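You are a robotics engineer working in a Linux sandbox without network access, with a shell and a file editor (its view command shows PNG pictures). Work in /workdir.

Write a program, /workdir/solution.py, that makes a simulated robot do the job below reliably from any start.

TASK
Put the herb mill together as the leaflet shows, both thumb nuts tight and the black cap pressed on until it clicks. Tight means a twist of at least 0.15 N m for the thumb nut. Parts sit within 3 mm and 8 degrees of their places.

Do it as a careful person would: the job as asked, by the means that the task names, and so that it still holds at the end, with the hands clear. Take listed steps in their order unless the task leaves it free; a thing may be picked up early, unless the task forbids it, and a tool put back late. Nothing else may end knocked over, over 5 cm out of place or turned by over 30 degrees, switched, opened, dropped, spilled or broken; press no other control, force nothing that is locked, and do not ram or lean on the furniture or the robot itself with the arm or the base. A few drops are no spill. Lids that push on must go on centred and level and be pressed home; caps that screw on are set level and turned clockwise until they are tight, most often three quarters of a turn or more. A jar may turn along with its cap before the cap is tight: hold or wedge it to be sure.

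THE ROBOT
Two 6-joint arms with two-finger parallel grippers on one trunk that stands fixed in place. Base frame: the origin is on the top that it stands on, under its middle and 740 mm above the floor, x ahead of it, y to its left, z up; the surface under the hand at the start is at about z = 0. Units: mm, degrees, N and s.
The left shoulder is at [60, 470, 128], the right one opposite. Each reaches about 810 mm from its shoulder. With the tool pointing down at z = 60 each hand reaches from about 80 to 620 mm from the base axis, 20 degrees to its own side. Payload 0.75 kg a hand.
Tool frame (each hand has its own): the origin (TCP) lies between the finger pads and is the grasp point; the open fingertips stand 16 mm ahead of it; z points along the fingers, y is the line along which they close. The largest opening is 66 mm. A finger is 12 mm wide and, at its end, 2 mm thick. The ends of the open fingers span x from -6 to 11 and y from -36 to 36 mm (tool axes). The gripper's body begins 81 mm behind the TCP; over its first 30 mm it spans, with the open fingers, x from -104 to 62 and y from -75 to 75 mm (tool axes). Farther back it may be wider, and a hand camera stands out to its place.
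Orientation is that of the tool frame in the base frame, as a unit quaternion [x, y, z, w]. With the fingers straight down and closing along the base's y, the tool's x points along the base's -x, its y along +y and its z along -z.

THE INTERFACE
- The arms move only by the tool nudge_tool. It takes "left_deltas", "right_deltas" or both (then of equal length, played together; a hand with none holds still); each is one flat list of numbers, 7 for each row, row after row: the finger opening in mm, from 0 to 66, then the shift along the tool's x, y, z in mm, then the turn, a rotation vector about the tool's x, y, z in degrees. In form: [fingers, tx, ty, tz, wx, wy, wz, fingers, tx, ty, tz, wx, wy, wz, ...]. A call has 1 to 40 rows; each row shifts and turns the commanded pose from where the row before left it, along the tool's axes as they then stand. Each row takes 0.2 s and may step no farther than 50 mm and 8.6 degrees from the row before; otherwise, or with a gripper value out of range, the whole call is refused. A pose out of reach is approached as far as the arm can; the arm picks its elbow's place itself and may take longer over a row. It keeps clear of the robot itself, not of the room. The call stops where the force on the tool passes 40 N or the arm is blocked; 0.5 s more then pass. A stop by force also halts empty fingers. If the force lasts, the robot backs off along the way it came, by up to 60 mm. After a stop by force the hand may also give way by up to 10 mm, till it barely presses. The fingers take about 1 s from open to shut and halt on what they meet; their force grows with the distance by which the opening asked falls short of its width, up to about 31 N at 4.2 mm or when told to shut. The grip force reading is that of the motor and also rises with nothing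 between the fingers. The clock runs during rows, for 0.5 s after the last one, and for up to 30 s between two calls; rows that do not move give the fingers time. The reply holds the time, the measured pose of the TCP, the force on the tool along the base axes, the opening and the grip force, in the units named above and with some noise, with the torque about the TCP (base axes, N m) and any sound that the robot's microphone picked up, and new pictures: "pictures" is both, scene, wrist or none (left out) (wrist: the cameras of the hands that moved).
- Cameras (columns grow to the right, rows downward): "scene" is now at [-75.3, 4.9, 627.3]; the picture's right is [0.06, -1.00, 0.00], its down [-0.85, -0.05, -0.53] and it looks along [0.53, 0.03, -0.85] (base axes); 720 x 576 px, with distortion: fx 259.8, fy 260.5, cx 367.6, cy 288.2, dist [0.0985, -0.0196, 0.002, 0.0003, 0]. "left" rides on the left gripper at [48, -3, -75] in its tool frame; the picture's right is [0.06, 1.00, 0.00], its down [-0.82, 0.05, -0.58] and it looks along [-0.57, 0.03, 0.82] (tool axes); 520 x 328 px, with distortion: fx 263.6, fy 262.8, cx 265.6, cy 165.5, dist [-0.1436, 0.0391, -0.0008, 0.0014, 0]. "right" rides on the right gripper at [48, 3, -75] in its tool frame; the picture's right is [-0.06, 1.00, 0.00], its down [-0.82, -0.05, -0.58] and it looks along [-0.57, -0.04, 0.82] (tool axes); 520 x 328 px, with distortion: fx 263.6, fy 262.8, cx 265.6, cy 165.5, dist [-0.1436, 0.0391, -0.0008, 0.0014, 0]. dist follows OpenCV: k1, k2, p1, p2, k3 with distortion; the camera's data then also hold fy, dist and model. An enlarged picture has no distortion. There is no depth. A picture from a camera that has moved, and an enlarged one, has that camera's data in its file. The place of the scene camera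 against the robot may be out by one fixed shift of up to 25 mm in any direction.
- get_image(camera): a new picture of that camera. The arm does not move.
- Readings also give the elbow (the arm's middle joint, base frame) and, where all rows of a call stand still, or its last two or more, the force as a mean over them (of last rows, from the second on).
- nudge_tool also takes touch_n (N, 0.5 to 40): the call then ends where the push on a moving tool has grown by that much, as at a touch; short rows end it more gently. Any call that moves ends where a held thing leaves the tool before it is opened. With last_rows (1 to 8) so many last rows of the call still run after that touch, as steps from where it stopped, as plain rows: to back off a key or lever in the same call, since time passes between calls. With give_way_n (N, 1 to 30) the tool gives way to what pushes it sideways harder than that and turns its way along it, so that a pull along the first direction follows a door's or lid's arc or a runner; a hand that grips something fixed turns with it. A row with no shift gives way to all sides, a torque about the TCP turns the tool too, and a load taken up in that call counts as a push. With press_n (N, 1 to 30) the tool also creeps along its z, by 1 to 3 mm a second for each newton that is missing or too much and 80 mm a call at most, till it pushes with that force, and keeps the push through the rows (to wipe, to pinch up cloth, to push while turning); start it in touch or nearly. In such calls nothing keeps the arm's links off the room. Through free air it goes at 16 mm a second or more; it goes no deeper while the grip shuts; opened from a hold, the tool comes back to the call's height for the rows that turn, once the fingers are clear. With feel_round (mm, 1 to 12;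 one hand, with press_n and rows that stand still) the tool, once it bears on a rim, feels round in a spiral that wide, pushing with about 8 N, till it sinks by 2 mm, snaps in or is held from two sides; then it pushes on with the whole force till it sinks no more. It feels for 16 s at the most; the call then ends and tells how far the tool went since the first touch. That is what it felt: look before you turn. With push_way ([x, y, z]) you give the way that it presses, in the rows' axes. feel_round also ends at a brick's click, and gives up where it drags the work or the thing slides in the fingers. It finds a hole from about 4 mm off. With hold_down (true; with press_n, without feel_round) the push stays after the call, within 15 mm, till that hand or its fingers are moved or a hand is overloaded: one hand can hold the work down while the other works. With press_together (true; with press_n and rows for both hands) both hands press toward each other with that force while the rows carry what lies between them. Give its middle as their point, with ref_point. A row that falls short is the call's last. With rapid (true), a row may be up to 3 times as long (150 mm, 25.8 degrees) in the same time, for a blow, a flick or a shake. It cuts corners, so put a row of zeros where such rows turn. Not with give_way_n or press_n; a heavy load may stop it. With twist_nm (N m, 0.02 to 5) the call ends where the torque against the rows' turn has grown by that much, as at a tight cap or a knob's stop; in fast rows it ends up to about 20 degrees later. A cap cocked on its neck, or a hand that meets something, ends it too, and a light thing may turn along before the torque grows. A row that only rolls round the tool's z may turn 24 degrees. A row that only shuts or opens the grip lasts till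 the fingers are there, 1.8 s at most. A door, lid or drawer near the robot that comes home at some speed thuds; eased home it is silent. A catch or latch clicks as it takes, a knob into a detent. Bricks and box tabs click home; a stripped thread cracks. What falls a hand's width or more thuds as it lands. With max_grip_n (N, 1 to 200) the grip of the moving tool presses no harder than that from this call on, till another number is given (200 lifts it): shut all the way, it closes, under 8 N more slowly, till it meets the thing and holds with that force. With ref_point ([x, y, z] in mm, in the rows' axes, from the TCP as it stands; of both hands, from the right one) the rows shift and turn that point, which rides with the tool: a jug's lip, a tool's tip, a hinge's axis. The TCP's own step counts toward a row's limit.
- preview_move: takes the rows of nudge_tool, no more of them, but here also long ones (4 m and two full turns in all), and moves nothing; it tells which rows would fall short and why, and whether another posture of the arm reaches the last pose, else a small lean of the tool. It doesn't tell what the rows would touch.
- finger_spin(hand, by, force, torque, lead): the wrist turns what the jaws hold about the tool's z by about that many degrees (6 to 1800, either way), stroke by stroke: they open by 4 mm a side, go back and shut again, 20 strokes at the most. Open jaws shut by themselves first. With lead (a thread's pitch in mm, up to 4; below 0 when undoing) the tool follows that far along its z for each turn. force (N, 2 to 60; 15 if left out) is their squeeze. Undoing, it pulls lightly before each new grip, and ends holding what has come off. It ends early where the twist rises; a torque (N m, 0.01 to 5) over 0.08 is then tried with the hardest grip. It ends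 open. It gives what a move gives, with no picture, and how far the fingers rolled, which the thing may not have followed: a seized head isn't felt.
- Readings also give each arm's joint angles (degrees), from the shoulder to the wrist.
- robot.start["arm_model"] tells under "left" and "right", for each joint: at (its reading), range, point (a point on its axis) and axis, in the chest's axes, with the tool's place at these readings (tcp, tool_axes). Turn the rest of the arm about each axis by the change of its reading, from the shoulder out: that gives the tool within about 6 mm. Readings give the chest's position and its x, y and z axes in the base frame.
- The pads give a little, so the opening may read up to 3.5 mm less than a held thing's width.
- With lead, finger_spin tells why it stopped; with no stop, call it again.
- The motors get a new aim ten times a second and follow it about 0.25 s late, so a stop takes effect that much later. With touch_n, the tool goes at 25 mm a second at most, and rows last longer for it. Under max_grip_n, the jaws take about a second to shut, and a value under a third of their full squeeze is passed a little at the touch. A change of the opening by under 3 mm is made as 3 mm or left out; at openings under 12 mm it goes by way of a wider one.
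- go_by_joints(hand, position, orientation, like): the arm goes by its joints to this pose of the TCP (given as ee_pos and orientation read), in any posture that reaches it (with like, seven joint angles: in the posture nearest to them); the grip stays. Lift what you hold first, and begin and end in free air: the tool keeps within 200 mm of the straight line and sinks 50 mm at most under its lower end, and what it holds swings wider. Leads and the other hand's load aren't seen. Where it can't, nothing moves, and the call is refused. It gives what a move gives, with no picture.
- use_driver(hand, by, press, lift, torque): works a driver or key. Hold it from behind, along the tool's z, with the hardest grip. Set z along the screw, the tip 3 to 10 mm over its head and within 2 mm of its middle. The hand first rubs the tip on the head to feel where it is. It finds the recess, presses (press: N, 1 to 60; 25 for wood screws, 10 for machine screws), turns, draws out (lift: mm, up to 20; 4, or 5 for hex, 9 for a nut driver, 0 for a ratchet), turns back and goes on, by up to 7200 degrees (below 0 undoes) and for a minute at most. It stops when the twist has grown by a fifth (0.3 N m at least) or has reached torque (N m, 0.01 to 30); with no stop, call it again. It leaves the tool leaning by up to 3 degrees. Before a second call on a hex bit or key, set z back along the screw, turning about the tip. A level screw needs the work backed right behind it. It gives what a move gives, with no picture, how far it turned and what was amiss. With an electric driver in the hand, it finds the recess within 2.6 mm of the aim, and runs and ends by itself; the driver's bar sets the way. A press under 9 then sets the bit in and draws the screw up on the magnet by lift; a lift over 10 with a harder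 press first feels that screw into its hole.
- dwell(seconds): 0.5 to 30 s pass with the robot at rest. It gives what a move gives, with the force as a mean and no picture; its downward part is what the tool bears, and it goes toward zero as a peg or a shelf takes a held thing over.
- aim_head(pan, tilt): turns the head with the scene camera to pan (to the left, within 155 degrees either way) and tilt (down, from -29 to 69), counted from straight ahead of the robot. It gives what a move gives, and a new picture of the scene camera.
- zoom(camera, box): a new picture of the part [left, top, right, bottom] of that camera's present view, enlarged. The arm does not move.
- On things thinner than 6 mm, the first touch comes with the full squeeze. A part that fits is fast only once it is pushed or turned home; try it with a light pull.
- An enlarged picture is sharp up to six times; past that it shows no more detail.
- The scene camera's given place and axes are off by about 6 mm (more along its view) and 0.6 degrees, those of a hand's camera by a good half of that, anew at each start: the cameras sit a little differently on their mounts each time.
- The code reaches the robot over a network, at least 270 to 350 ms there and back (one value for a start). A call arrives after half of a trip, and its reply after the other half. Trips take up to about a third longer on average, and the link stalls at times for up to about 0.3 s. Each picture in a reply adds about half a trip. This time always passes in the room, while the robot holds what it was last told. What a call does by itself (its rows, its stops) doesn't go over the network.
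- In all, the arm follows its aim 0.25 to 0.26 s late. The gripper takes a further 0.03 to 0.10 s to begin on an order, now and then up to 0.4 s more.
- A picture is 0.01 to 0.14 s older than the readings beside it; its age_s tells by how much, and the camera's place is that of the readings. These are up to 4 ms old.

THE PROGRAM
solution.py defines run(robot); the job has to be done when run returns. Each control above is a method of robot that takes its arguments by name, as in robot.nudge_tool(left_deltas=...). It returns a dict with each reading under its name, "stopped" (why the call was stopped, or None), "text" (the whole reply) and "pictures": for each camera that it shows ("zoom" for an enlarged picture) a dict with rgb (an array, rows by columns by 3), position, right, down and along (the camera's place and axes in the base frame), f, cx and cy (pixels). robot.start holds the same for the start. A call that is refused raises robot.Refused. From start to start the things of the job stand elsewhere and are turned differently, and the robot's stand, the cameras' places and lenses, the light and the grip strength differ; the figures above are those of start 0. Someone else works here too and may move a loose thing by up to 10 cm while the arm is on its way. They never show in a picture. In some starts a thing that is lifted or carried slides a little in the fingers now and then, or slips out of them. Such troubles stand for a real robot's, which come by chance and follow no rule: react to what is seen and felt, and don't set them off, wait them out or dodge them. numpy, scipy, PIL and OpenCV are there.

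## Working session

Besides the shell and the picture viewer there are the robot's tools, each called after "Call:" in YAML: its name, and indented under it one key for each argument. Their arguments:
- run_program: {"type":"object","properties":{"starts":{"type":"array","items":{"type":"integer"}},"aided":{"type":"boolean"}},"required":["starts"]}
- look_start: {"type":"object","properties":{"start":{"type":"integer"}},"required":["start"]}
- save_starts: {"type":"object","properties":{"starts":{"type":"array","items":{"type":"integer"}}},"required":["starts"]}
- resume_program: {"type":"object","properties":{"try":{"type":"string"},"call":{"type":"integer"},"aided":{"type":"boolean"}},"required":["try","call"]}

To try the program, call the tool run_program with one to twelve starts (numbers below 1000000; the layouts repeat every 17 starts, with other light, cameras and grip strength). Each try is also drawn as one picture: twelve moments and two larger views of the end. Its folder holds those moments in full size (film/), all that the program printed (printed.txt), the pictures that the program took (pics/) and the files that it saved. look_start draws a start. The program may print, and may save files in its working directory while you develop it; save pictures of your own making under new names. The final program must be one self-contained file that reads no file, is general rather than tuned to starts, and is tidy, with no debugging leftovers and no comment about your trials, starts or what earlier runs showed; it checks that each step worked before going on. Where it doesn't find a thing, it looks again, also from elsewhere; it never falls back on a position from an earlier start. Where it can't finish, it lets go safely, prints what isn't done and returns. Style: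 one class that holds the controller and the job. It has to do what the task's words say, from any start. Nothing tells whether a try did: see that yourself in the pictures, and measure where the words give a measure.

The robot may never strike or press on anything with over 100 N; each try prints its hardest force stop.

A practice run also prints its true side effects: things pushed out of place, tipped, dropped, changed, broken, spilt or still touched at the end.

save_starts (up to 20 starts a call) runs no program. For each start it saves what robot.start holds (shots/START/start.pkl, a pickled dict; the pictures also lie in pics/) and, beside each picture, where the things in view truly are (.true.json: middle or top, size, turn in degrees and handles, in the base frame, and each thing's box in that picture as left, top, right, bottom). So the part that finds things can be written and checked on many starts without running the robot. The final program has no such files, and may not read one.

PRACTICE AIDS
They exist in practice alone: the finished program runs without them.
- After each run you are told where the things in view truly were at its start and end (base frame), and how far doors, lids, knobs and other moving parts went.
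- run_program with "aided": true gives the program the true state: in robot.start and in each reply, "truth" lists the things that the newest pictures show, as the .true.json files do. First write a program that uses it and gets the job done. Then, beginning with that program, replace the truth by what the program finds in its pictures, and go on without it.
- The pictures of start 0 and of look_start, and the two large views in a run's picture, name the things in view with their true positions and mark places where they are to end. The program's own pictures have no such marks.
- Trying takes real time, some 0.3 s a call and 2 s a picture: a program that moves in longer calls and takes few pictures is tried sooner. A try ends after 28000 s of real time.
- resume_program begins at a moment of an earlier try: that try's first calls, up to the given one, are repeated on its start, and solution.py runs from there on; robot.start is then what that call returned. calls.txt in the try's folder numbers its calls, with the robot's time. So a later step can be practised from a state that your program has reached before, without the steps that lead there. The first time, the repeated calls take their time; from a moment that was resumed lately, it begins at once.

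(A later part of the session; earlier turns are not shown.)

```bash
cd /workdir/dev; cat src/50_controller.py
```

```text
PARKED = np.array([20.0, -20.0, 70.0, 0.0, 100.0, 0.0])
ATTEMPTS = 9            # at each part
SIDE_LIMIT = 590.0      # no part of an arm goes farther than this to the side of the base


class Trouble(Exception):
    """A step did not go as it should."""


class Stuck(Trouble):
    """There seems to be no way to go on."""


class MillAssembler:
    """Controls both arms and their cameras, and assembles the mill with them."""

    def __init__(self, robot):
        self.robot = robot
        self.state = robot.start
        self.base = HOME            # the robot's base
        self.head_error = HOME      # takes the head camera's read pose to its true one
        self.things = {}            # name: Record(kind, pose) of all that stands on the table or the mill
        self.fitted = []            # the names of the parts that are in their places
        self.vacant = []            # the places at which a part was expected, but did not show from close by
        self.tried = []             # the part, the hand and its direction of each attempt at the mill
        self.last_held = np.zeros(3)    # where a part was last known to be in a hand
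        self.snapped = False        # whether the microphone has picked up a click
        self.arms = [self.new_arm(side) for side in SIDES]

    # ---------------------------------------------------------- readings

    def new_arm(self, side):
        read = self.read_pose(side)
        return Record(
            side=side, q=joints_for(side, read), aim=read, adrift=True, opening=66.0, held=None,
            mount=inverse(read) @ make_view(self.state["pictures"][side]).pose,
            errors=np.zeros(15), sightings=[], finger_fit=None, local=HOME,
            friction=np.array([[0, -0.2, -0.2, -0.7, -1.0, 0], np.zeros(6), [0.25, 0.45, 0.45, 0.15, 0.15, 0.25]]).T,
            doubt=np.tile(np.diag([0.1, 0.3, 0.12]) ** 2, (6, 1, 1)))

    def read_pose(self, side):
        return frame(self.state[side + "_ee_pos"], Rotation.from_quat(self.state[side + "_orientation"]).as_matrix())

    def call(self, control, **arguments):
        reply = getattr(self.robot, control)(**arguments)
        self.snapped |= bool(re.search(r"heard:.*(snap|click)", reply["text"]))
        if "left_ee_pos" in reply:
            self.state = reply
            for arm in self.arms:
                arm.q = joints_for(arm.side, self.read_pose(arm.side))
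                if arm.held:
                    self.last_held = self.load(arm)[:3, 3]
        return reply

    def width(self, arm):
        return self.state[arm.side + "_gripper_width"]

    def tool(self, arm, q=None, errors=None):
        """Where the tool truly is at the given or the present joint readings."""
        errors = arm.errors if errors is None else errors
        reading = chain(arm.side, (arm.q if q is None else q) + errors[3:9]).pose
        return arm.local @ frame(errors[:3]) @ self.base @ reading

    def joints(self, arm, pose):
        """The joint readings at which the tool truly has the pose."""
        return joints_for(arm.side, inverse(arm.local @ frame(arm.errors[:3]) @ self.base) @ pose) - arm.errors[3:9]

    def camera_mount(self, arm, errors=None):
        return shifted(arm.mount, (arm.errors if errors is None else errors)[9:])

    def other(self, arm):
        return self.arms[arm is self.arms[0]]

    # ------------------------------------------------------------ moving

    def lag_terms(self, arm, q, ways):
        """What each joint's lag behind its aim depends on: its load, a constant, and its way of turning."""
        load = gravity(arm.side, q)
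        return np.c_[load, np.ones(6), ways * [1, 0.3 + 0.14 * abs(load[1]), 1, 1, 1, 1]]

    def lag(self, arm, q, ways):
        return np.sum(self.lag_terms(arm, q, ways) * arm.friction, 1)

    def learn_lag(self, arm, before, ways, runs):
        """Update each joint's sag and friction from where it came to rest."""
        terms = self.lag_terms(arm, arm.q, ways)
        surprise = joints_for(arm.side, arm.aim) - arm.q - self.lag(arm, arm.q, ways)
        for j in np.flatnonzero(ways):
            moved = runs[j] > 0.6 or (arm.q[j] - before[j]) * ways[j] > 0.08
            if moved or surprise[j] * ways[j] > 0:
                doubt = arm.doubt[j] + np.diag([0, 0.05 + min(runs[j], 20) * 0.01, 0.02]) ** 2
                gain = doubt @ terms[j] / (terms[j] @ doubt @ terms[j] + 0.1 ** 2)
                arm.friction[j] += gain * (surprise[j] + (0 if moved else 0.05 * ways[j]))
                arm.doubt[j] = doubt - np.outer(gain, terms[j] @ doubt)

    def play(self, arm, aims, still=1, **options):
        """Send the arm through the aims (joint angles). Returns why it stopped, if it did."""
        rows = []
        for aim in aims:
            pose = chain(arm.side, aim).pose
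            step, arm.aim = inverse(arm.aim) @ pose, pose
            shift, swing = step[:3, 3], rotvec(step)
            count = int(max(norm(shift) / 45, norm(swing) / 8.2)) + 1
            rows += [[arm.opening, *(shift @ turn(swing * k / count) / count), *(swing / count)] for k in range(count)]
        rows += [[arm.opening, 0, 0, 0, 0, 0, 0]] * still
        for first in range(0, len(rows), 40):
            stopped = self.nudge(arm, np.ravel(rows[first:first + 40]), **options)
            if stopped:
                return stopped
        return None

    def nudge(self, arm, rows, **options):
        """Play rows of the robot's own kind. Returns why it stopped, if it did."""
        reply = self.call("nudge_tool", **{arm.side + "_deltas": rows.tolist()}, **options)
        stopped = reply["stopped"] or ("out of reach" if "out of reach" in reply["text"] else None)
        if stopped:
            arm.aim, arm.adrift = self.read_pose(arm.side), True
            arm.doubt[:, 1, 1] += 1.0
            if "left the tool" in stopped and arm.held:
                name, arm.held = arm.held.name, None
                raise Trouble(f"the {name} slipped out of the fingers")
        return stopped

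    def follow(self, arm, path, push=None, free=True, still=1):
        """Follow a path of joint readings, aiming ahead of each joint by its sag and friction.

        push is a force to be exerted at the end; free means that nothing is touched.
        """
        before, last, ways, runs, aims = arm.q, arm.q, np.zeros(6), np.zeros(6), []
        for q in path:
            moving = np.abs(q - last) > 0.04
            new_ways = np.where(moving, np.sign(q - last), ways)
            runs = runs * (new_ways == ways) + np.abs(q - last) * moving
            ways, last = new_ways, np.where(moving, q, last)
            aims.append(q + self.lag(arm, q, ways))
        if len(path) > 1:
            first = path[min(2, len(path) - 1)] - before
            aims.insert(0, before + self.lag(arm, before, 0.7 * np.sign(first) * (np.abs(first) > 0.1)))
        if push is not None:
            aims[-1] = aims[-1] + self.give(arm, push)
        stopped = self.play(arm, aims, still)
        if stopped:
            raise Trouble(f"the {arm.side} arm was stopped: {stopped}")
        if free and push is None:
            self.learn_lag(arm, before, ways, runs)

    def give(self, arm, force):
        """How far each joint's aim must lie ahead for the fingertips to exert the force."""
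        torque = jacobian(arm.side, arm.q, UP * 12)[:3].T @ np.degrees(force) / 1000
        return np.degrees(torque / STIFFNESS)

    def line(self, arm, start, end, step=8.0):
        """The joint readings along a straight line between two poses of the tool."""
        change = difference(end, start)
        count = int(max(norm(change[:3]) / step, norm(change[3:]) / 5)) + 1
        return [self.joints(arm, shifted(start, change * k / count)) for k in range(1, count + 1)]

    def slide(self, arm, pose, step=8.0, **options):
        self.follow(arm, self.line(arm, self.tool(arm), pose, step), **options)

    def settle(self, arm, pose, point=(0, 0, 0), within=0.3, height=1.5):
        """Bring a point of the tool to where the pose has it; the last bit is done with three joints."""
        for _ in range(7):
            miss = carry(pose, point) - carry(self.tool(arm), point)
            swing = norm(difference(pose, self.tool(arm))[3:])
            if norm(miss[:2]) < within and abs(miss[2]) < height and swing < 1.5:
                break
            if norm(miss[:2]) > 2.5 or abs(miss[2]) > 5 or swing > 1.5:
                self.follow(arm, [self.joints(arm, pose)])
            else:
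                self.follow(arm, [arm.q + self.fine_step(arm, miss, point, abs(miss[2]) > 0.6 * height)])

    def fine_step(self, arm, shift, point, with_shoulder=True):
        """A small shift of a point of the tool, made by the wrist and, for the height, the shoulder."""
        used = [1, 3, 4] if with_shoulder else [3, 4]
        slopes = (self.base[:3, :3] @ jacobian(arm.side, arm.q + arm.errors[3:9], point)[:3])[:len(used), used]
        step = np.zeros(6)
        step[used] = np.linalg.solve(slopes.T @ slopes + 0.05 * np.eye(len(used)), slopes.T @ shift[:len(used)])
        return step

    def set_fingers(self, arm, opening, **options):
        arm.opening = float(opening)
        self.play(arm, [], still=2, **options)

    def take_up_aim(self, arm):
        """Give the arm an absolute aim, so that the steps that follow start from a known one."""
        aim = arm.q + self.lag(arm, arm.q, np.zeros(6))
        pose = chain(arm.side, aim).pose
        try:
            self.call("go_by_joints", hand=arm.side, position=pose[:3, 3].tolist(),
                      orientation=Rotation.from_matrix(pose[:3, :3]).as_quat().tolist(),
                      like=np.insert(aim, 2, 0).tolist())
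            arm.aim, arm.adrift = pose, False
        except self.robot.Refused:
            arm.adrift = True

    # ---------------------------------------------------- keeping clear

    def surroundings(self, without=()):
        """Points on all that the hands must keep clear of."""
        clouds = [carry(thing.pose, CLOUDS[thing.kind]) for name, thing in self.things.items() if name not in without]
        cloud = np.concatenate(clouds + [carry(self.base, TRUNK)]).astype(np.float32)
        return Record(cloud=cloud, tree=cKDTree(cloud))

    def clearance(self, arm, q, room, opening=None):
        """The least distance from the arm at these readings to its surroundings and the table.

        With an opening given, the hand counts as empty and open so wide; else it counts as it is.
        """
        if not within_limits(q):
            return -99.0
        pose, links = self.tool(arm, q), chain(arm.side, q + arm.errors[3:9])
        hull = hand_hull(round(max(self.width(arm), arm.opening) if opening is None else opening))
        corners = carry(pose, hull.corners)
        forearm = links.points[2] + np.linspace(0, 1, 6)[:, None] * (links.points[4] - links.points[2])
        gaps = [hull_gap(hull, pose, room.cloud), norm(forearm[:, :2]).min() - 85, corners[:, 2].min(),
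                SIDE_LIMIT - np.abs(carry(inverse(self.base), corners)[:, 1]).max(),
                SIDE_LIMIT - 65 - np.abs(forearm[:, 1]).max()]
        if arm.held and opening is None:
            gaps.append(self.load_gap(arm.held.kind, pose @ arm.held.pose, room))
        return min(gaps)

    @staticmethod
    def load_gap(kind, pose, room, table=True):
        points = carry(pose, CLOUDS[kind][::max(1, len(CLOUDS[kind]) // 250)])
        return min(room.tree.query(points, distance_upper_bound=30)[0].min(), points[:, 2].min() if table else 30, 30)

    def swing(self, arm, start, end, step):
        """Evenly spaced readings between two postures, about the step (mm) apart at the tool."""
        reach = norm(jacobian(arm.side, (start + end) / 2)[:3] @ (end - start))
        count = int(max(reach / step, norm((end - start)[[0, 3, 4, 5]]) / (0.25 * step))) + 1
        return [start + (end - start) * k / count for k in range(1, count + 1)]

    def route(self, arm, goal, margin):
        """The shortest clear way to a posture, over raised or drawn-in postures at its two ends."""
        room = self.surroundings()
        ends = [Record(q=q, at=self.tool(arm, q)[:3, 3], gap=self.clearance(arm, q, room)) for q in (arm.q, goal)]
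        checked = {}

        def clear(a, b, wanted):
            key = (a.tobytes(), b.tobytes(), wanted)
            if key not in checked:
                checked[key] = all(self.clearance(arm, q, room) > min(
                    wanted, *[end.gap - 1.5 + 0.12 * norm(self.tool(arm, q)[:3, 3] - end.at) for end in ends])
                    for q in self.swing(arm, a, b, 14)[::-1])
            return checked[key]

        def stops(q):
            lifted = [self.joints(arm, raised(self.tool(arm, q), h)) for h in (30, 60, 100, 140, 190)]
            drawn = [p + share * (np.r_[p[0], PARKED[1:5], p[5]] - p)
                     for p in (q, lifted[1]) for share in (0.25, 0.5, 1)]
            return [q] + [p for p in lifted + drawn + [PARKED] if within_limits(p)]

        ways = sorted(([arm.q, a, b, goal] for a, b in product(stops(arm.q), stops(goal))),
                      key=lambda way: norm(np.diff(way, axis=0) * [1, 1, 1, 0.4, 0.4, 0.3]).sum())
        for wanted, (start, a, b, end) in product((margin, margin / 2, 2), ways):
            if clear(start, a, wanted) and clear(b, end, wanted) and clear(a, b, wanted):
                return [(p, q) for p, q in ((start, a), (a, b), (b, end)) if p is not q]
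        raise Trouble(f"no clear way for the {arm.side} arm")

    def travel(self, arm, goal, margin=18.0):
        """Go to a pose of the tool, or a posture, round whatever is in the way."""
        arm.local = HOME
        goal = self.joints(arm, goal) if goal.ndim == 2 else goal
        if np.abs(goal - arm.q).max() < 0.5:
            return
        if arm.adrift and self.clearance(arm, arm.q, self.surroundings()) > 15:
            self.take_up_aim(arm)
        path = []
        for start, end in self.route(arm, goal, margin):
            path += self.swing(arm, start, end, 20 if arm.held else 28)
            path.append(path[-1])
        self.follow(arm, path, still=0)

    def park(self, arm):
        if np.abs(arm.q - PARKED).max() > 4:
            self.travel(arm, PARKED.copy())

    # ----------------------------------------------------------- looking

    def look(self, arm, points=None, margin=8.0):
        """A picture from a hand's camera (the head's if arm is None), enlarged round the points."""
        if points is None:
            return self.shoot(arm)
        lens = self.lenses[arm.side if arm else "scene"]
        points = carry(inverse(self.tool(arm) @ self.camera_mount(arm) if arm else self.head_error @ lens.pose), points)
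        pixels = np.clip(project(lens, points), 0, lens.size)
        pad = margin * lens.f[0] / max(points[:, 2].mean(), 40)
        return self.shoot(arm, pixels.min(0) - pad, pixels.max(0) + pad)

    def shoot(self, arm, low=None, high=None):
        camera = arm.side if arm else "scene"
        if low is None:
            picture = self.call("get_image", camera=camera)["pictures"][camera]
        else:
            whole = self.lenses[camera].size
            size = whole * np.clip(np.max((high - low) / whole), 1 / 6, 1)
            corner = np.clip((low + high - size) / 2, 0, whole - size)
            picture = self.call("zoom", camera=camera, box=np.r_[corner, corner + size].tolist())["pictures"]["zoom"]
        view = make_view(picture)
        if arm:
            view.pose = self.tool(arm) @ self.camera_mount(arm)
            view.screens = [(finger_solid(self.width(arm)), self.tool(arm))]
        else:
            view.pose = self.head_error @ view.pose
        return view

    def panorama(self, arm, points, columns, rows):
        """Overlapping enlargements that together show the points."""
        lens = self.lenses[arm.side if arm else "scene"]
        camera = self.tool(arm) @ self.camera_mount(arm) if arm else self.head_error @ lens.pose
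        pixels = np.clip(project(lens, carry(inverse(camera), points)), 0, lens.size)
        low, step = pixels.min(0), np.ptp(pixels, axis=0) / [columns, rows]
        return [self.shoot(arm, low + step * (np.array(index) - 0.04), low + step * (np.array(index) + 1.04))
                for index in np.ndindex(columns, rows)]

    def in_the_way(self, view, place, without=()):
        """The solids that may hide something at the place from this view."""
        eye, found = view.pose[:3, 3], list(view.screens)
        for name, thing in self.things.items():
            cloud = CLOUDS[thing.kind]
            middle = carry(thing.pose, cloud.mean(0))
            share = np.clip((middle - eye) @ (place - eye) / norm(place - eye) ** 2, 0, 1)
            if name not in without and norm(eye + share * (place - eye) - middle) < norm(np.ptp(cloud, axis=0)) / 2 + 60:
                found.append((SHAPES[thing.kind], thing.pose))
        return found

    def vantages(self, arm, point, distance, leans=(0, 20, 40), margin=15.0):
        """Clear postures from which the hand's camera sees the point at this distance, above the fingers."""
        room = self.surroundings()
        ahead = arm.mount[:3, 3] * [1, 0, 1] + distance * np.array([-0.33, 0, 0.94])
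        outward = heading(point - carry(self.base, SHOULDER * [1, SIDES[arm.side], 1]))
        for aside, lean in product((0, 30, -30, 60, -60, 100, -100, 140, -140), leans):
            axes = pointing(outward + aside, lean)
            q = self.joints(arm, frame(point - axes @ ahead, axes))
            if self.clearance(arm, q, room) > margin:
                yield q

    # ------------------------------------------------------- calibration

    def find_mill(self):
        """Find the mill with the head's camera, and make it the origin."""
        self.call("aim_head", pan=0, tilt=60)
        for arm in self.arms:
            self.take_up_aim(arm)
            self.follow(arm, self.swing(arm, arm.q, PARKED, 28))
        view = self.look(None)
        self.lenses = {name: make_view(picture) for name, picture in self.robot.start["pictures"].items()}
        self.lenses["scene"] = view
        shifts, trials = grid(60, 3), []
        for x, y, yaw in product((200, 320, 440), (-120, 0, 120), (-12, 0, 12)):
            scores = sweep(view, view.pose, SHAPES["mill"], upright([x, y, 0], yaw), shifts, 1, count=150)
            trials.append((scores.max(), upright([x, y, 0] + shifts[scores.argmax()], yaw)))
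        for _, pose in sorted(trials, key=lambda trial: -trial[0])[:4]:
            close = self.look(None, carry(pose, CLOUDS["mill"]), 25)
            found = resect(close, inverse(pose) @ close.pose, SHAPES["mill"], 25)
            if found.quality > 0.45:
                self.head_error = found.pose @ inverse(close.pose)
                mill = inverse(self.head_error)
                self.base = inverse(upright(mill[:3, 3] * [1, 1, 0], heading(mill[:3, 0])))
                self.things["mill"] = Record(kind="mill", pose=HOME)
                return
        raise Trouble("the mill was not found")

    def calibrate(self, arm):
        """Learn the errors of the arm's readings from views of its fingers and of the mill."""
        postures = list(self.vantages(arm, UP * 65, 235, (0, 15, 30, 45), 25))
        postures = [q for q in postures if self.tool(arm, q)[2, 3] > 165 and abs(q[5]) < 100]
        done = [min(postures, key=lambda q: norm(q[3:] - [0, 70, 0]))]
        self.travel(arm, done[0], 25)
        self.measure_mount(arm)
        while len(arm.sightings) < 6 and len(done) < 11:
            first = len(arm.sightings) < 2
            self.sight_mill(arm, self.look(arm, CLOUDS["mill"], 45 if first else 15), 55 if first else 15)
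            if len(arm.sightings) < 6:
                done.append(max(postures, key=lambda q: min(norm(q - p) for p in done)))
                self.travel(arm, done[-1], 25)
        if len(arm.sightings) < 4:
            raise Trouble(f"the {arm.side} hand's camera does not see the mill well enough")

    def measure_mount(self, arm):
        """Find how the camera sits on the hand from the fingers at two openings."""
        shots = []
        for opening in (20, 66):
            self.set_fingers(arm, opening)
            shape = finger_solid(self.width(arm))
            shots.append((self.look(arm, carry(self.tool(arm), finger_solid(66).points), 10), shape))
        trials = [np.r_[shift + [0, 0, depth], 0, 0, 0] for shift in grid(6, 1.5) for depth in (-8, -4, 0, 4, 8)]
        shifts = -np.array(trials)[:, :3]
        scores = sum(sweep(view, arm.mount, shape, HOME, shifts, 4) for view, shape in shots)
        start = trials[scores.argmax()]
        result = fit(lambda x: [(view, shifted(arm.mount, start + x), shape, HOME, ()) for view, shape in shots],
                     [4, 4, 4, 0.4, 0.4, 1], (10, 8, 6, 5, 4, 3, 2, 1.5))
        arm.errors[9:] = start + result.x
        arm.finger_fit = (start + result.x, result.covariance + np.diag([0.4, 0.2, 0.4, 0.1, 0.1, 0.1]) ** 2)
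        return result

    def sight_mill(self, arm, view, reach):
        """Locate the camera from the mill in the view, and refit the arm's errors to all such sightings."""
        others = view.screens + [(SHAPES[t.kind], t.pose) for name, t in self.things.items()
                                 if name != "mill" and norm(t.pose[:2, 3]) < 70]
        found = resect(view, view.pose, SHAPES["mill"], reach, others)
        if found.quality > 0.45:
            noise = found.covariance + np.diag([0.4, 0.4, 0.4, 0.1, 0.1, 0.1]) ** 2
            arm.sightings.append((arm.q, found.pose, np.linalg.cholesky(np.linalg.inv(noise)).T))
            self.refit(arm)
        return found

    def refit(self, arm):
        arm.local = HOME
        mount, noise = arm.finger_fit
        trust = np.linalg.cholesky(np.linalg.inv(noise)).T

        def misses(errors):
            seen = [weight @ difference(pose, self.tool(arm, q, errors) @ self.camera_mount(arm, errors))
                    for q, pose, weight in arm.sightings]
            seen = [miss / (1 + (norm(miss) / 8) ** 2) ** 0.25 for miss in seen]
            return np.concatenate([*seen, errors[:9] / [15, 15, 2, 1.5, 1, 1, 2, 2, 2], trust @ (errors[9:] - mount)])

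        arm.errors = least_squares(misses, arm.errors, max_nfev=20).x
```

```bash
cd /workdir/dev; cat src/60_finding.py
```

```text
    # ------------------------------------------------------ finding parts

    def survey(self, fallen=False):
        """Find the leaflet and the loose parts, if need be the fallen ones too, with the head's camera."""
        for arm in self.arms:
            self.park(arm)
        if "leaflet" not in self.things:
            self.find_leaflet()
        corners = [(x, y * side, z) for x, y in ((-50, 340), (170, 520), (640, 520)) for side in (1, -1) for z in (0, 70)]
        tiles = self.panorama(None, carry(self.base, corners), 3, 2)
        fine = mosaic(tiles, 1000)
        for name in self.loose():
            if not self.recognise(fine, name, 4):
                del self.things[name]
        self.search(mosaic(tiles, 450), fine, self.base[:2, 3] + [-40, -520], self.base[:2, 3] + [620, 520], fallen)

    def find_leaflet(self):
        close = self.look(None, block(100, 380, -330, 380, 0, 270).reshape(-1, 3), 0)
        stances = [upright([0, 0, 0], yaw) for yaw in range(-24, 25, 4)]
        found = max((refine(close, "leaflet", pose, [], (15, 15, 1, 0.2, 0.2, 5), (14, 10, 7, 5, 3, 2)) for pose in
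                     candidates(mosaic([close], 200), "leaflet", np.array([170, -180]), np.array([400, 220]), stances, 6)),
                    key=lambda trial: trial.quality)
        if found.quality < 0.6:
            raise Trouble("the leaflet's stand was not found, so the hands cannot keep clear of it")
        self.things["leaflet"] = found

    def loose(self):
        return [name for name in self.things if name in KIND and name not in self.fitted]

    def missing(self):
        held = [arm.held.name for arm in self.arms if arm.held]
        return [name for name in KIND if name not in self.things and name not in held]

    def recognise(self, view, name, reach):
        """Whether a thing shows at about its known place; the place is updated."""
        thing = self.things[name]
        others = self.in_the_way(view, thing.pose[:3, 3], [name])
        found = refine(view, thing.kind, polish(view, thing.kind, thing.pose, reach, 3, others).pose, others,
                       reaches=(3, 2, 2, 1.5))
        if found.share > 0.4 and found.quality > LIKENESS[thing.kind] - 0.05:
            thing.pose = raised(found.pose, (thing.pose - found.pose)[2, 3])
        return found.share < 0.4 or found.quality > LIKENESS[thing.kind] - 0.05

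    def search(self, coarse, fine, low, high, fallen, level=0.0):
        """Look for all that is missing at a level between two corners, in two scales of one picture."""
        cover(coarse, carry(self.base, TRUNK[TRUNK[:, 2] < 170]), 12)
        for shape, pose in fine.screens:
            cover(coarse, carry(pose, surface(shape, 2)), 2)
        for thing in self.things.values():
            cover(coarse, carry(thing.pose, CLOUDS[thing.kind]), SPACING[thing.kind])
        by_hand = bool(fine.screens)
        spread = (6, 6, 2.5 if by_hand else 0.6, *[3 if by_hand and fallen else 0.3] * 2, 6)
        for name in self.missing():
            kind, found, room = KIND[name], [], self.surroundings()
            for stance in stances(kind) if fallen and name in ORDER else [HOME]:
                rough = []
                poses = [upright(UP * level, yaw) @ stance for yaw in range(0, period(kind, stance) or 1, 12)]
                for pose in candidates(coarse, kind, low, high, poses, 16):
                    pose = pose if level else self.grounded(pose, fine.pose[:3, 3])
                    rough.append(polish(fine, kind, pose, 6, 8, self.in_the_way(fine, pose[:3, 3])))
                for start in sorted(rough, key=lambda trial: -trial.score)[:5]:
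                    trial = refine(fine, kind, start.pose, self.in_the_way(fine, start.pose[:3, 3]), spread,
                                   (7, 5, 3, 2, 2, 1.5) if by_hand else (3, 2, 2, 1.5))
                    trial.pose = raised(trial.pose, (start.pose - trial.pose)[2, 3])
                    cloud = carry(trial.pose, CLOUDS[kind])
                    inside = (room.tree.query(cloud)[0] < 3) & (cloud[:, 2] > cloud[:, 2].min() + 3.5)
                    if self.believable(trial) and inside.mean() < 0.12:
                        found.append(trial)
            if found:
                self.things[name] = max(found, key=lambda trial: trial.quality + 0.2 * trial.share)
                cover(coarse, carry(self.things[name].pose, CLOUDS[kind]), SPACING[kind])

    def believable(self, trial):
        doubts = sum(norm(trial.pose[:3, 3] - place) < 8 for place in self.vacant)
        return trial.share > 0.45 and trial.quality > LIKENESS[trial.kind] + 0.08 * doubts

    @staticmethod
    def grounded(pose, eye):
        """The pose, moved toward the eye up onto the mill's foot if it stands there."""
        higher = frame((eye - pose[:3, 3]) * FLOOR / eye[2]) @ pose
        return higher if -78 < higher[0, 3] < 56 and abs(higher[1, 3]) < 56 else pose

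    def search_mill(self, name):
        """Look for a part in its place on the mill, and over it."""
        kind, view = KIND[name], self.orient(None)
        others, rough = [(self.assembly(), HOME)], []
        shifts = np.concatenate([grid(3, 1.5) + UP * rise for rise in np.arange(0, SEATS[kind][1][0] + 3, 1.5)])
        places = np.unique([seat.pose[:3, 3] for seat in self.seats(name)], axis=0)
        for place, yaw in product(places, range(0, PERIOD.get(kind, 1), 8)):
            scores = sweep(view, view.pose, SHAPES[kind], upright(place, yaw), shifts, 2, others, 150)
            rough += [(scores[k], upright(place + shifts[k], yaw)) for k in np.argsort(-scores)[:3]]
        found = max((refine(view, kind, pose, others, (1.5, 1.5, 2, 5, 5, 5)) for _, pose in
                     sorted(rough, key=lambda trial: -trial[0])[:6]), key=lambda trial: trial.quality)
        if self.believable(found):
            self.things[name] = found
        else:
            self.search(mosaic([view], 500), mosaic([view], 1200), np.array([-54, -76]), np.array([54, 76]), True, PLATE)

    def search_slot(self, name):
        """Look how deep the box is in its slot, if it is there."""
        view, others = self.orient(None, carry(slot(-10), CLOUDS["box"])), [(self.assembly(), HOME)]
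        rough, shifts = [], grid(3, 1)
        for depth, yaw in product(range(-8, 89, 6), (-4, 0, 4)):
            pose = slot(depth) @ upright([0, 0, 0], yaw)
            scores = sweep(view, view.pose, SHAPES["box"], pose, shifts, 2, others, 150)
            rough.append((scores.max(), frame(shifts[scores.argmax()]) @ pose))
        found = max((refine(view, "box", pose, others, (2, 1.5, 1, 1, 2, 2)) for _, pose in
                     sorted(rough, key=lambda trial: -trial[0])[:6]), key=lambda trial: trial.quality)
        self.things.pop(name, None)
        if found.quality > 0.68:
            self.things[name] = found

    def search_by_hand(self, point, reach, fallen):
        """Look for all that is missing round a point of the table with a hand's camera. Returns whether it could."""
        def blind(q):
            eye = (self.tool(arm, q) @ arm.mount)[:3, 3]
            spots = point + grid(reach, reach / 4) + UP * 8
            return np.mean(hidden(self.assembly(), eye, spots) | hidden(SHAPES["leaflet"], *(
                carry(inverse(self.things["leaflet"].pose), p) for p in (eye, spots)))) + 0.03 * strain(q)

        for arm in self.arms[::1 if point[1] >= 0 else -1]:
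            postures = [q for q in self.vantages(arm, point, 150 + 1.5 * max(reach, 60), (-30, -15, 0, 15, 30), 25)
                        if self.tool(arm, q)[2, 3] > 125]
            if postures:
                self.park(self.other(arm))
                self.set_fingers(arm, 66)
                self.travel(arm, min(postures, key=blind))
                view = self.look(arm, point + grid(reach, reach), 15)
                self.search(mosaic([view], 190), view, point[:2] - reach, point[:2] + reach, fallen)
                return True
        return False

    def examine(self, name):
        """Look from close by at a part that was found anew, to tell for sure how it lies."""
        thing = self.things.pop(name)
        cloud = carry(thing.pose, CLOUDS[thing.kind])
        middle = cloud.mean(0) * [1, 1, 0]
        if not self.search_by_hand(middle, 15 + norm(cloud[:, :2] - middle[:2]).max(), True):
            self.things[name] = thing
        elif name not in self.things:
            self.vacant.append(thing.pose[:3, 3])

    def find_all(self, fallen=False):
        """Look for the missing parts with the hands' cameras: round the mill first, then all over the table."""
        spots = [self.base[:2, 3] + (x, y) for x in (380, 220, 530, 60) for y in (100, -100, 280, -280, 440, -440)]
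        spots.sort(key=lambda spot: norm(spot - self.last_held[:2]))
        for spot in [(100, 50), (100, -50), (0, 110), (0, -110), *spots]:
            if not set(self.missing()) & set(ORDER):
                return
            self.search_by_hand(np.r_[spot, 0], 100, fallen)
```

```bash
cd /workdir/dev; cat src/70_handling.py
```

```text
    # ----------------------------------------------------------- planning

    def strains(self, arm, tools):
        """The arm's strain at each of many poses of the tool; infinite where the hand would meet the table."""
        lowest = (tools[..., 2, :3] @ hand_hull(0).corners.T).min(-1) + tools[..., 2, 3]
        return np.where(lowest > 0.5, strain(self.joints(arm, tools)), np.inf)

    def awkwardness(self, arm, tools, opening, room):
        """How strained and cramped the arm is at the tool's poses and on its way back from the first of them.

        It is infinite where the arm cannot be there.
        """
        tools = np.array([*tools, *[tools[0] @ frame(UP * -back) for back in (20, 45)]])
        postures = self.joints(arm, tools)
        worst = strain(postures).max()
        if worst == np.inf or np.abs(postures - postures[0]).max() > 100 or any(
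                self.clearance(arm, q, room, opening) < 0.5 for q in postures):
            return np.inf
        gap = min(hull_gap(hand_hull(round(opening + 2)), raised(tool, 7), room.cloud) for tool in tools)
        return worst + 0.3 * max(0, 8 - gap)

    def misgiving(self, name, arm, tool):
        """A cost for holding the hand much as it was held in earlier attempts at this part."""
        return 2 * sum(tried.name == name and tried.side == arm.side and tried.way @ tool[:3, 2] > 0.94
                       for tried in self.tried)

    def holds(self, name, seats, choices):
        """The hands and grasps that can have a part at one of the seats, each with its best seat; the best first.

        A seat has the part's pose there, the poses that it passes on its way in, and a cost.
        """
        room, found = self.surroundings([name]), []
        poses, costs = np.array([(seat.pose, *seat.passes) for seat in seats]), np.array([seat.cost for seat in seats])
        for arm, grasp in product(self.arms, choices if seats else ()):
            tools, best = poses @ grasp.pose, Record(cost=np.inf)
            bounds = 2 * self.strains(arm, tools).max(1) + costs + grasp.cost
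            for k in np.argsort(bounds):
                if bounds[k] >= best.cost:
                    break
                cost = (2 * self.awkwardness(arm, tools[k], grasp.opening, room) + costs[k] + grasp.cost
                        + self.misgiving(name, arm, tools[k, 0]))
                if cost < best.cost:
                    best = Record(arm=arm, grasp=grasp, seat=seats[k], cost=cost)
            if best.cost < np.inf:
                found.append(best)
        return sorted(found, key=lambda hold: hold.cost)

    def best_hold(self, name, holds, pose, room):
        """The best of the holds that also suits the part in this pose, or in one just like it; or None."""
        if not holds:
            return None
        starts, best = pose @ twins(KIND[name]), Record(cost=np.inf)
        tools = starts @ np.array([[hold.grasp.pose] for hold in holds])
        bounds = np.where([[hold.arm is self.arms[0]] for hold in holds], *[self.strains(arm, tools) for arm in self.arms])
        bounds += [[hold.cost] for hold in holds]
        for k in np.argsort(bounds, None):
            if bounds.flat[k] >= best.cost:
                break
            hold, start = holds[k // len(starts)], starts[k % len(starts)]
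            cost = hold.cost + self.awkwardness(hold.arm, [start @ hold.grasp.pose], hold.grasp.opening, room)
            if cost < best.cost:
                best = Record(arm=hold.arm, grasp=hold.grasp, start=start, seat=hold.seat, cost=cost)
        return best if best.cost < np.inf else None

    def seats(self, name):
        """The poses that a part may have in its place, each with those that it passes on the way."""
        kind = KIND[name]
        height, gates = SEATS[kind]
        taken = [self.things[other].pose[1, 3] for other in self.fitted if KIND[other] == "nut"]
        places = [y for y in (STUD_Y, -STUD_Y) if y not in taken] if kind == "nut" else [0]
        swing = {"nut": STROKE / 2, "crank": 33}.get(kind, 0)
        yaws = {"hopper": (90, -90), "crank": (-90,)}.get(kind, range(0, 360, 15))
        return [seat_at(upright([0, y, height], yaw), upright([0, y, self.over(name)], yaw),
                        *[upright([0, y, height], yaw + way * swing) for way in (1, -1) if swing])
                for y, yaw in product(places, yaws)]

    @staticmethod
    def over(name):
        """The height at which a part is brought over its place."""
        height, gates = SEATS[KIND[name]]
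        return max(height + gates[0], SPINDLE_TOP * (name == "hopper")) + 14

    def free_spots(self, name):
        """Places on the table with room for a part, the handiest for both arms first."""
        room, radius = self.surroundings([name]), norm(CLOUDS[KIND[name]][:, :2]).max()
        low = cKDTree(room.cloud[room.cloud[:, 2] < 130, :2])
        spots = carry(self.base, [(x, y, 0) for x in range(140, 531, 30) for y in range(-390, 391, 30)])
        gaps = low.query(spots[:, :2])[0] - radius
        reach = np.max([norm(spots - carry(self.base, SHOULDER * [1, sign, 0])) for sign in (1, -1)], 0)
        return [spots[k] for k in np.argsort(reach - 2 * np.minimum(gaps, 45)) if gaps[k] > 18]

    def stops(self, name, holds, stance):
        """Seats on the table, in the stance and well spread, from which one of the holds can take a part up."""
        room, found, used = self.surroundings([name]), [], []
        for spot in self.free_spots(name):
            if len(used) == 16 or any(norm(spot - other) < 15 + 7 * len(used) for other in used):
                continue
            poses = [upright(spot, yaw) @ stance for yaw in range(0, 360 if period(KIND[name], stance) else 1, 30)]
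            plans = [plan for plan in (self.best_hold(name, holds, pose, room) for pose in poses) if plan]
            found += [seat_at(twin, cost=plan.cost + slant(stance) / 10)
                      for plan in plans for twin in plan.start @ twins(KIND[name])]
            if plans:
                used.append(spot)
        return found

    def plan_relay(self, name, holds):
        """The best way to put a part down anew, so that one of the holds can follow at once or after more such moves."""
        kind, start = KIND[name], self.things[name].pose
        fallen = slant(start) > 20 or kind == "spindle"
        for _ in range(4 if fallen else 2):
            stops = [stop for stance in resting(kind, start) for stop in self.stops(name, holds, stance)]
            holds = self.holds(name, stops, grasps(kind, fallen))
            plan = self.best_hold(name, holds, start, self.surroundings([name]))
            if plan:
                return plan
        raise Stuck(f"no hand can bring the {name} to its place")

    # ---------------------------------------------------- taking and putting

    def inspect(self, arm, name, reach):
        """Measure the pose of a part that stands before the hand."""
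        thing = self.things[name]
        view = self.look(arm, carry(thing.pose, CLOUDS[thing.kind]), reach + 5)
        others = self.in_the_way(view, thing.pose[:3, 3], [name])
        found = refine(view, thing.kind, polish(view, thing.kind, thing.pose, reach, reach, others).pose, others,
                       (3, 3, 2, 0.6, 0.6, 3), (9, 7, 5, 4, 3, 2, 1.5))
        if found.quality < LIKENESS[thing.kind] - 0.2:
            self.vacant.append(self.things.pop(name).pose[:3, 3])
            raise Trouble(f"the {name} is not where it was")
        error = thing.pose[2, 3] - found.pose[2, 3]     # the part's height is known better than the hand's
        thing.pose, arm.local = raised(found.pose, error), raised(arm.local, error)

    def approach(self, name, plan):
        """Bring the open fingers round a part with the planned hand and grasp."""
        arm, grasp, thing = plan.arm, plan.grasp, self.things[name]
        self.park(self.other(arm))
        self.set_fingers(arm, grasp.opening)
        self.travel(arm, thing.pose @ grasp.pose @ frame(UP * -45))
        self.inspect(arm, name, 14)
        self.slide(arm, thing.pose @ grasp.pose @ frame(UP * -18))
        self.inspect(arm, name, 4)
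        self.slide(arm, thing.pose @ grasp.pose, 4)
        self.settle(arm, thing.pose @ grasp.pose, UP * 12, 1.0, 1.0)

    def grasp(self, name, plan):
        arm, grasp, thing = plan.arm, plan.grasp, self.things[name]
        self.approach(name, plan)
        self.set_fingers(arm, 0)
        if not -4.5 < self.width(arm) - grasp.width < 2:
            self.let_go(arm, grasp.opening)
            raise Trouble(f"the fingers missed the {name}")
        in_hand = inverse(self.tool(arm)) @ thing.pose
        in_hand[1, 3] -= carry(in_hand @ grasp.pose, UP * 12)[1]
        arm.held = Record(name=name, kind=thing.kind, pose=in_hand, grasp=grasp, origin=thing.pose)
        del self.things[name]

    def lift(self, arm):
        """Raise the held part; it is first drawn off the spindle, out of the slot or from under the mill's plate."""
        pose, tool, rise = self.load(arm), self.tool(arm), 25
        if arm.held.kind == "box" and in_slot(pose, -10):
            self.bring(arm, frame(AHEAD * (slot(-12) - pose)[0, 3]) @ pose, free=False)
        elif norm(pose[:2, 3]) < 10 and pose[2, 3] > 40:
            rise = max(rise, self.over(arm.held.name) - pose[2, 3])
        elif carry(pose, CLOUDS[arm.held.kind])[:, 2].min() < 12:
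            room = self.surroundings()

            def space(shift):
                return min(self.clearance(arm, self.joints(arm, frame(shift + UP * h) @ tool), room) for h in (12, 25, 45))

            if space(0) < 5:
                aside = max((turn(UP * way) @ AHEAD * 20 for way in range(0, 360, 30)),
                            key=lambda shift: space(shift) + space(shift / 2))
                self.slide(arm, raised(tool, 4), 2, free=False)
                self.slide(arm, frame(aside + UP * 5) @ tool, 4, free=False)
        self.slide(arm, raised(self.tool(arm), rise), 4, free=False)

    def load(self, arm):
        """The pose of the part in the hand."""
        return self.tool(arm) @ arm.held.pose

    def regard(self, arm):
        """Measure how the part lies in the fingers."""
        held, tool, pose = arm.held, self.tool(arm), self.load(arm)
        view = self.look(arm, carry(pose, CLOUDS[held.kind]), 7)
        grip = tool @ frame(UP * 12, turn([90, 0, 0]))
        others = view.screens + ([(self.assembly(), HOME)] if norm(pose[:2, 3]) < 110 else [])
        found = refine(view, held.kind, pose, others, (1.5, 1.5, 0.5, 0.5, 0.5, 1), (14, 9, 7, 5, 3, 2, 1.5), grip)
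        for plane, reach, turns in [(grip, 5, 14)] + [(pose, 2, 32)] * (held.kind in ("crank", "hopper")):
            moved = refine(view, held.kind, polish(view, held.kind, pose, reach, turns, others, plane).pose, others,
                           (2, 2, 0.5, 1, 1, 4), (9, 7, 5, 3, 2, 1.5), plane)
            if moved.quality > found.quality + 0.04:
                found = moved
        if found.quality < LIKENESS[held.kind] - 0.25:
            raise Trouble(f"the {held.name} does not show in the fingers")
        held.pose = inverse(tool) @ found.pose

    def bring(self, arm, pose, step=4.0, **options):
        self.slide(arm, pose @ inverse(arm.held.pose), step, **options)

    def let_go(self, arm, opening):
        """Open the fingers and draw the hand back; what it held stays where it is."""
        if arm.held:
            self.things[arm.held.name] = Record(kind=arm.held.kind, pose=self.load(arm))
        arm.held = None
        self.set_fingers(arm, opening)
        self.slide(arm, self.tool(arm) @ frame(UP * -45), 5, free=False)

    def put_down(self, arm, pose):
        """Set the held part down on the table."""
        name = arm.held.name
        self.travel(arm, raised(pose, 25) @ inverse(arm.held.pose), 12)
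        with suppress(Trouble):
            self.regard(arm)
        self.bring(arm, raised(pose, -3), 3, free=False)
        self.let_go(arm, arm.held.grasp.opening)
        self.things[name].pose = frame((self.things[name].pose - pose)[:3, 3] * [1, 1, 0]) @ pose
        self.inspect(arm, name, 8)

    def take(self, name, plan):
        self.things[name].pose = plan.start
        self.grasp(name, plan)
        self.lift(plan.arm)
        self.regard(plan.arm)

    def fetch(self, name, seats, choices):
        """Take up a part so that it can go to one of the seats, passing it on by the table if need be."""
        endings = self.holds(name, seats, choices)
        for _ in range(5):
            plan = self.best_hold(name, endings, self.things[name].pose, self.surroundings([name]))
            if plan:
                self.take(name, plan)
                self.tried.append(Record(name=name, side=plan.arm.side, way=(plan.seat.pose @ plan.grasp.pose)[:3, 2]))
                return plan
            plan = self.plan_relay(name, endings)
            self.take(name, plan)
            self.put_down(plan.arm, plan.seat.pose)
        raise Stuck(f"no hand can bring the {name} to its place")

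    # ------------------------------------------------------- at the mill

    def assembly(self):
        return merged([(SHAPES[self.things[name].kind], self.things[name].pose) for name in ["mill", *self.fitted]])

    def orient(self, arm, *points):
        """Take a picture of the mill and of the points, and correct the arm's idea of its place from it."""
        points = [block(-54, 54, -76, 76, 67, 67).reshape(-1, 3), UP[None] * 175, *points]
        solids = [(SHAPES[self.things[name].kind], self.things[name].pose) for name in self.loose()
                  if norm(self.things[name].pose[:2, 3]) < 110]
        if arm and arm.held:
            points.append(carry(self.load(arm), CLOUDS[arm.held.kind]))
            solids.append((SHAPES[arm.held.kind], self.load(arm)))
        view = self.look(arm, np.concatenate(points), 4)
        found = resect(view, view.pose, self.assembly(), 4, view.screens + solids, (2, 0.5))
        if found.quality > 0.5:
            if arm:
                arm.local = found.pose @ inverse(view.pose) @ arm.local
                view.screens = [(view.screens[0][0], self.tool(arm))]
            view.pose = found.pose
        return view

    def height(self, arm, seat):
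        """How far the held part is above the seat."""
        return self.load(arm)[2, 3] - seat[2, 3]

    def bear(self, arm, force, path=(), **options):
        """Have the robot press straight down with the force, while the arm follows the path."""
        aims = [q + joints_for(arm.side, arm.aim) - arm.q for q in path]
        self.play(arm, aims, 4, press_n=force, push_way=(-arm.aim[2, :3]).tolist(), **options)
        self.take_up_aim(arm)

    def wiggle(self, arm, seat, angle):
        """Turn the held part to and fro about its axis while it bears down, and end at the seat's heading."""
        level = raised(seat, self.height(arm, seat))
        poses = [self.tool(arm)] + [level @ upright([0, 0, 0], way * angle) @ inverse(arm.held.pose)
                                    for way in (0, 1, 0, -1, 0)]
        self.bear(arm, 3, [q for a, b in zip(poses, poses[1:]) for q in self.line(arm, a, b, 1.5)])

    def sinking(self, arm):
        """How the held part moves for a degree of the shoulder."""
        return self.base[:3, :3] @ jacobian(arm.side, arm.q + arm.errors[3:9], arm.held.pose[:3, 3])[:3, 1]

    def line_up(self, arm, pose):
        """Hold the part just clear of the pose, where the shoulder alone can lower it there."""
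        way = self.sinking(arm)
        over = frame(4 * way / way[2]) @ pose
        self.bring(arm, over, free=False)
        self.orient(arm)
        self.regard(arm)
        self.settle(arm, over @ inverse(arm.held.pose), arm.held.pose[:3, 3], 0.5, 1.5)

    def descend(self, arm, height, force):
        """Lower the held part with the shoulder alone, so that the other joints stay put, and press on."""
        shoulder, aim = np.eye(6)[1], joints_for(arm.side, arm.aim)
        end = arm.q + shoulder * (height - self.load(arm)[2, 3]) / self.sinking(arm)[2]
        step = shoulder * (end + self.lag(arm, end, shoulder) - aim)
        aims = [aim + step * k / 6 for k in range(1, 7)]
        if self.play(arm, aims + [aims[-1], aims[-1] + self.give(arm, UP * -force)]):
            self.take_up_aim(arm)

    def enter(self, arm, seat, gate, tactics):
        """Lower the held part past the height above its seat at which it has to find a hole or a pin.

        Where it stays on the rim, the tactics are tried in turn: to feel round, or to wiggle by an angle.
        """
        for _ in range(4):
            self.line_up(arm, raised(seat, gate))
            self.descend(arm, seat[2, 3] + gate - 2.5, 3)
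            for tactic in tactics:
                if self.height(arm, seat) < gate - 2.5:
                    return
                if tactic == "feel":
                    self.bear(arm, 4, feel_round=3)
                else:
                    self.wiggle(arm, seat, tactic)
            if self.height(arm, seat) < gate - 2.5:
                return
        raise Trouble(f"the {arm.held.name} does not find its way onto the mill")

    def confirm(self, arm, name, seat):
        """Look at a part that was let go of, and count it as fitted if it sits in its place."""
        view, thing = self.orient(arm, carry(seat, CLOUDS[KIND[name]])), self.things[name]
        others = view.screens + [(self.assembly(), HOME)]
        sags = (0, 4, 8) if name == "crank" else (0,)      # the crank hangs in its play until the cap is on
        found = max((refine(view, thing.kind, seat @ frame(axes=turn([0, sag, 0])), others, (0.6, 0.6, 3, 3, 3, 3),
                            (12, 9, 7, 5, 4, 3, 2, 1.5)) for sag in sags), key=lambda trial: trial.quality)
        thing.pose = found.pose
        miss = difference(found.pose, seat)
        if found.quality < 0.5 or norm(miss[:3]) > 2.5 + max(sags) / 6 or norm(miss[3:]) > 5 + max(sags):
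            raise Trouble(f"the {name} does not sit in its place")
        thing.pose = found.pose if name == "crank" else seat
        self.fitted.append(name)

    def carry_over(self, name, choices):
        """Take a part and hold it over its place."""
        plan = self.fetch(name, self.seats(name), choices)
        arm, seat = plan.arm, plan.seat.pose
        self.travel(arm, raised(seat, self.over(name) - seat[2, 3]) @ inverse(arm.held.pose), 12)
        self.orient(arm)
        return arm, seat

    def set_on(self, name):
        """Bring a part over the mill and lower it onto its seat."""
        arm, seat = self.carry_over(name, grasps(KIND[name]))
        gates = SEATS[KIND[name]][1]
        for gate in gates:
            last = {"hopper": ("feel", 2.5), "crank": (15, 33)}.get(name) if gate == gates[-1] else None
            self.enter(arm, seat, gate, last or ("feel",))
        self.bring(arm, raised(seat, -1), 3, push=UP * -4)
        self.follow(arm, [arm.q], free=False)
        self.let_go(arm, arm.held.grasp.opening)
        self.confirm(arm, name, seat)
```

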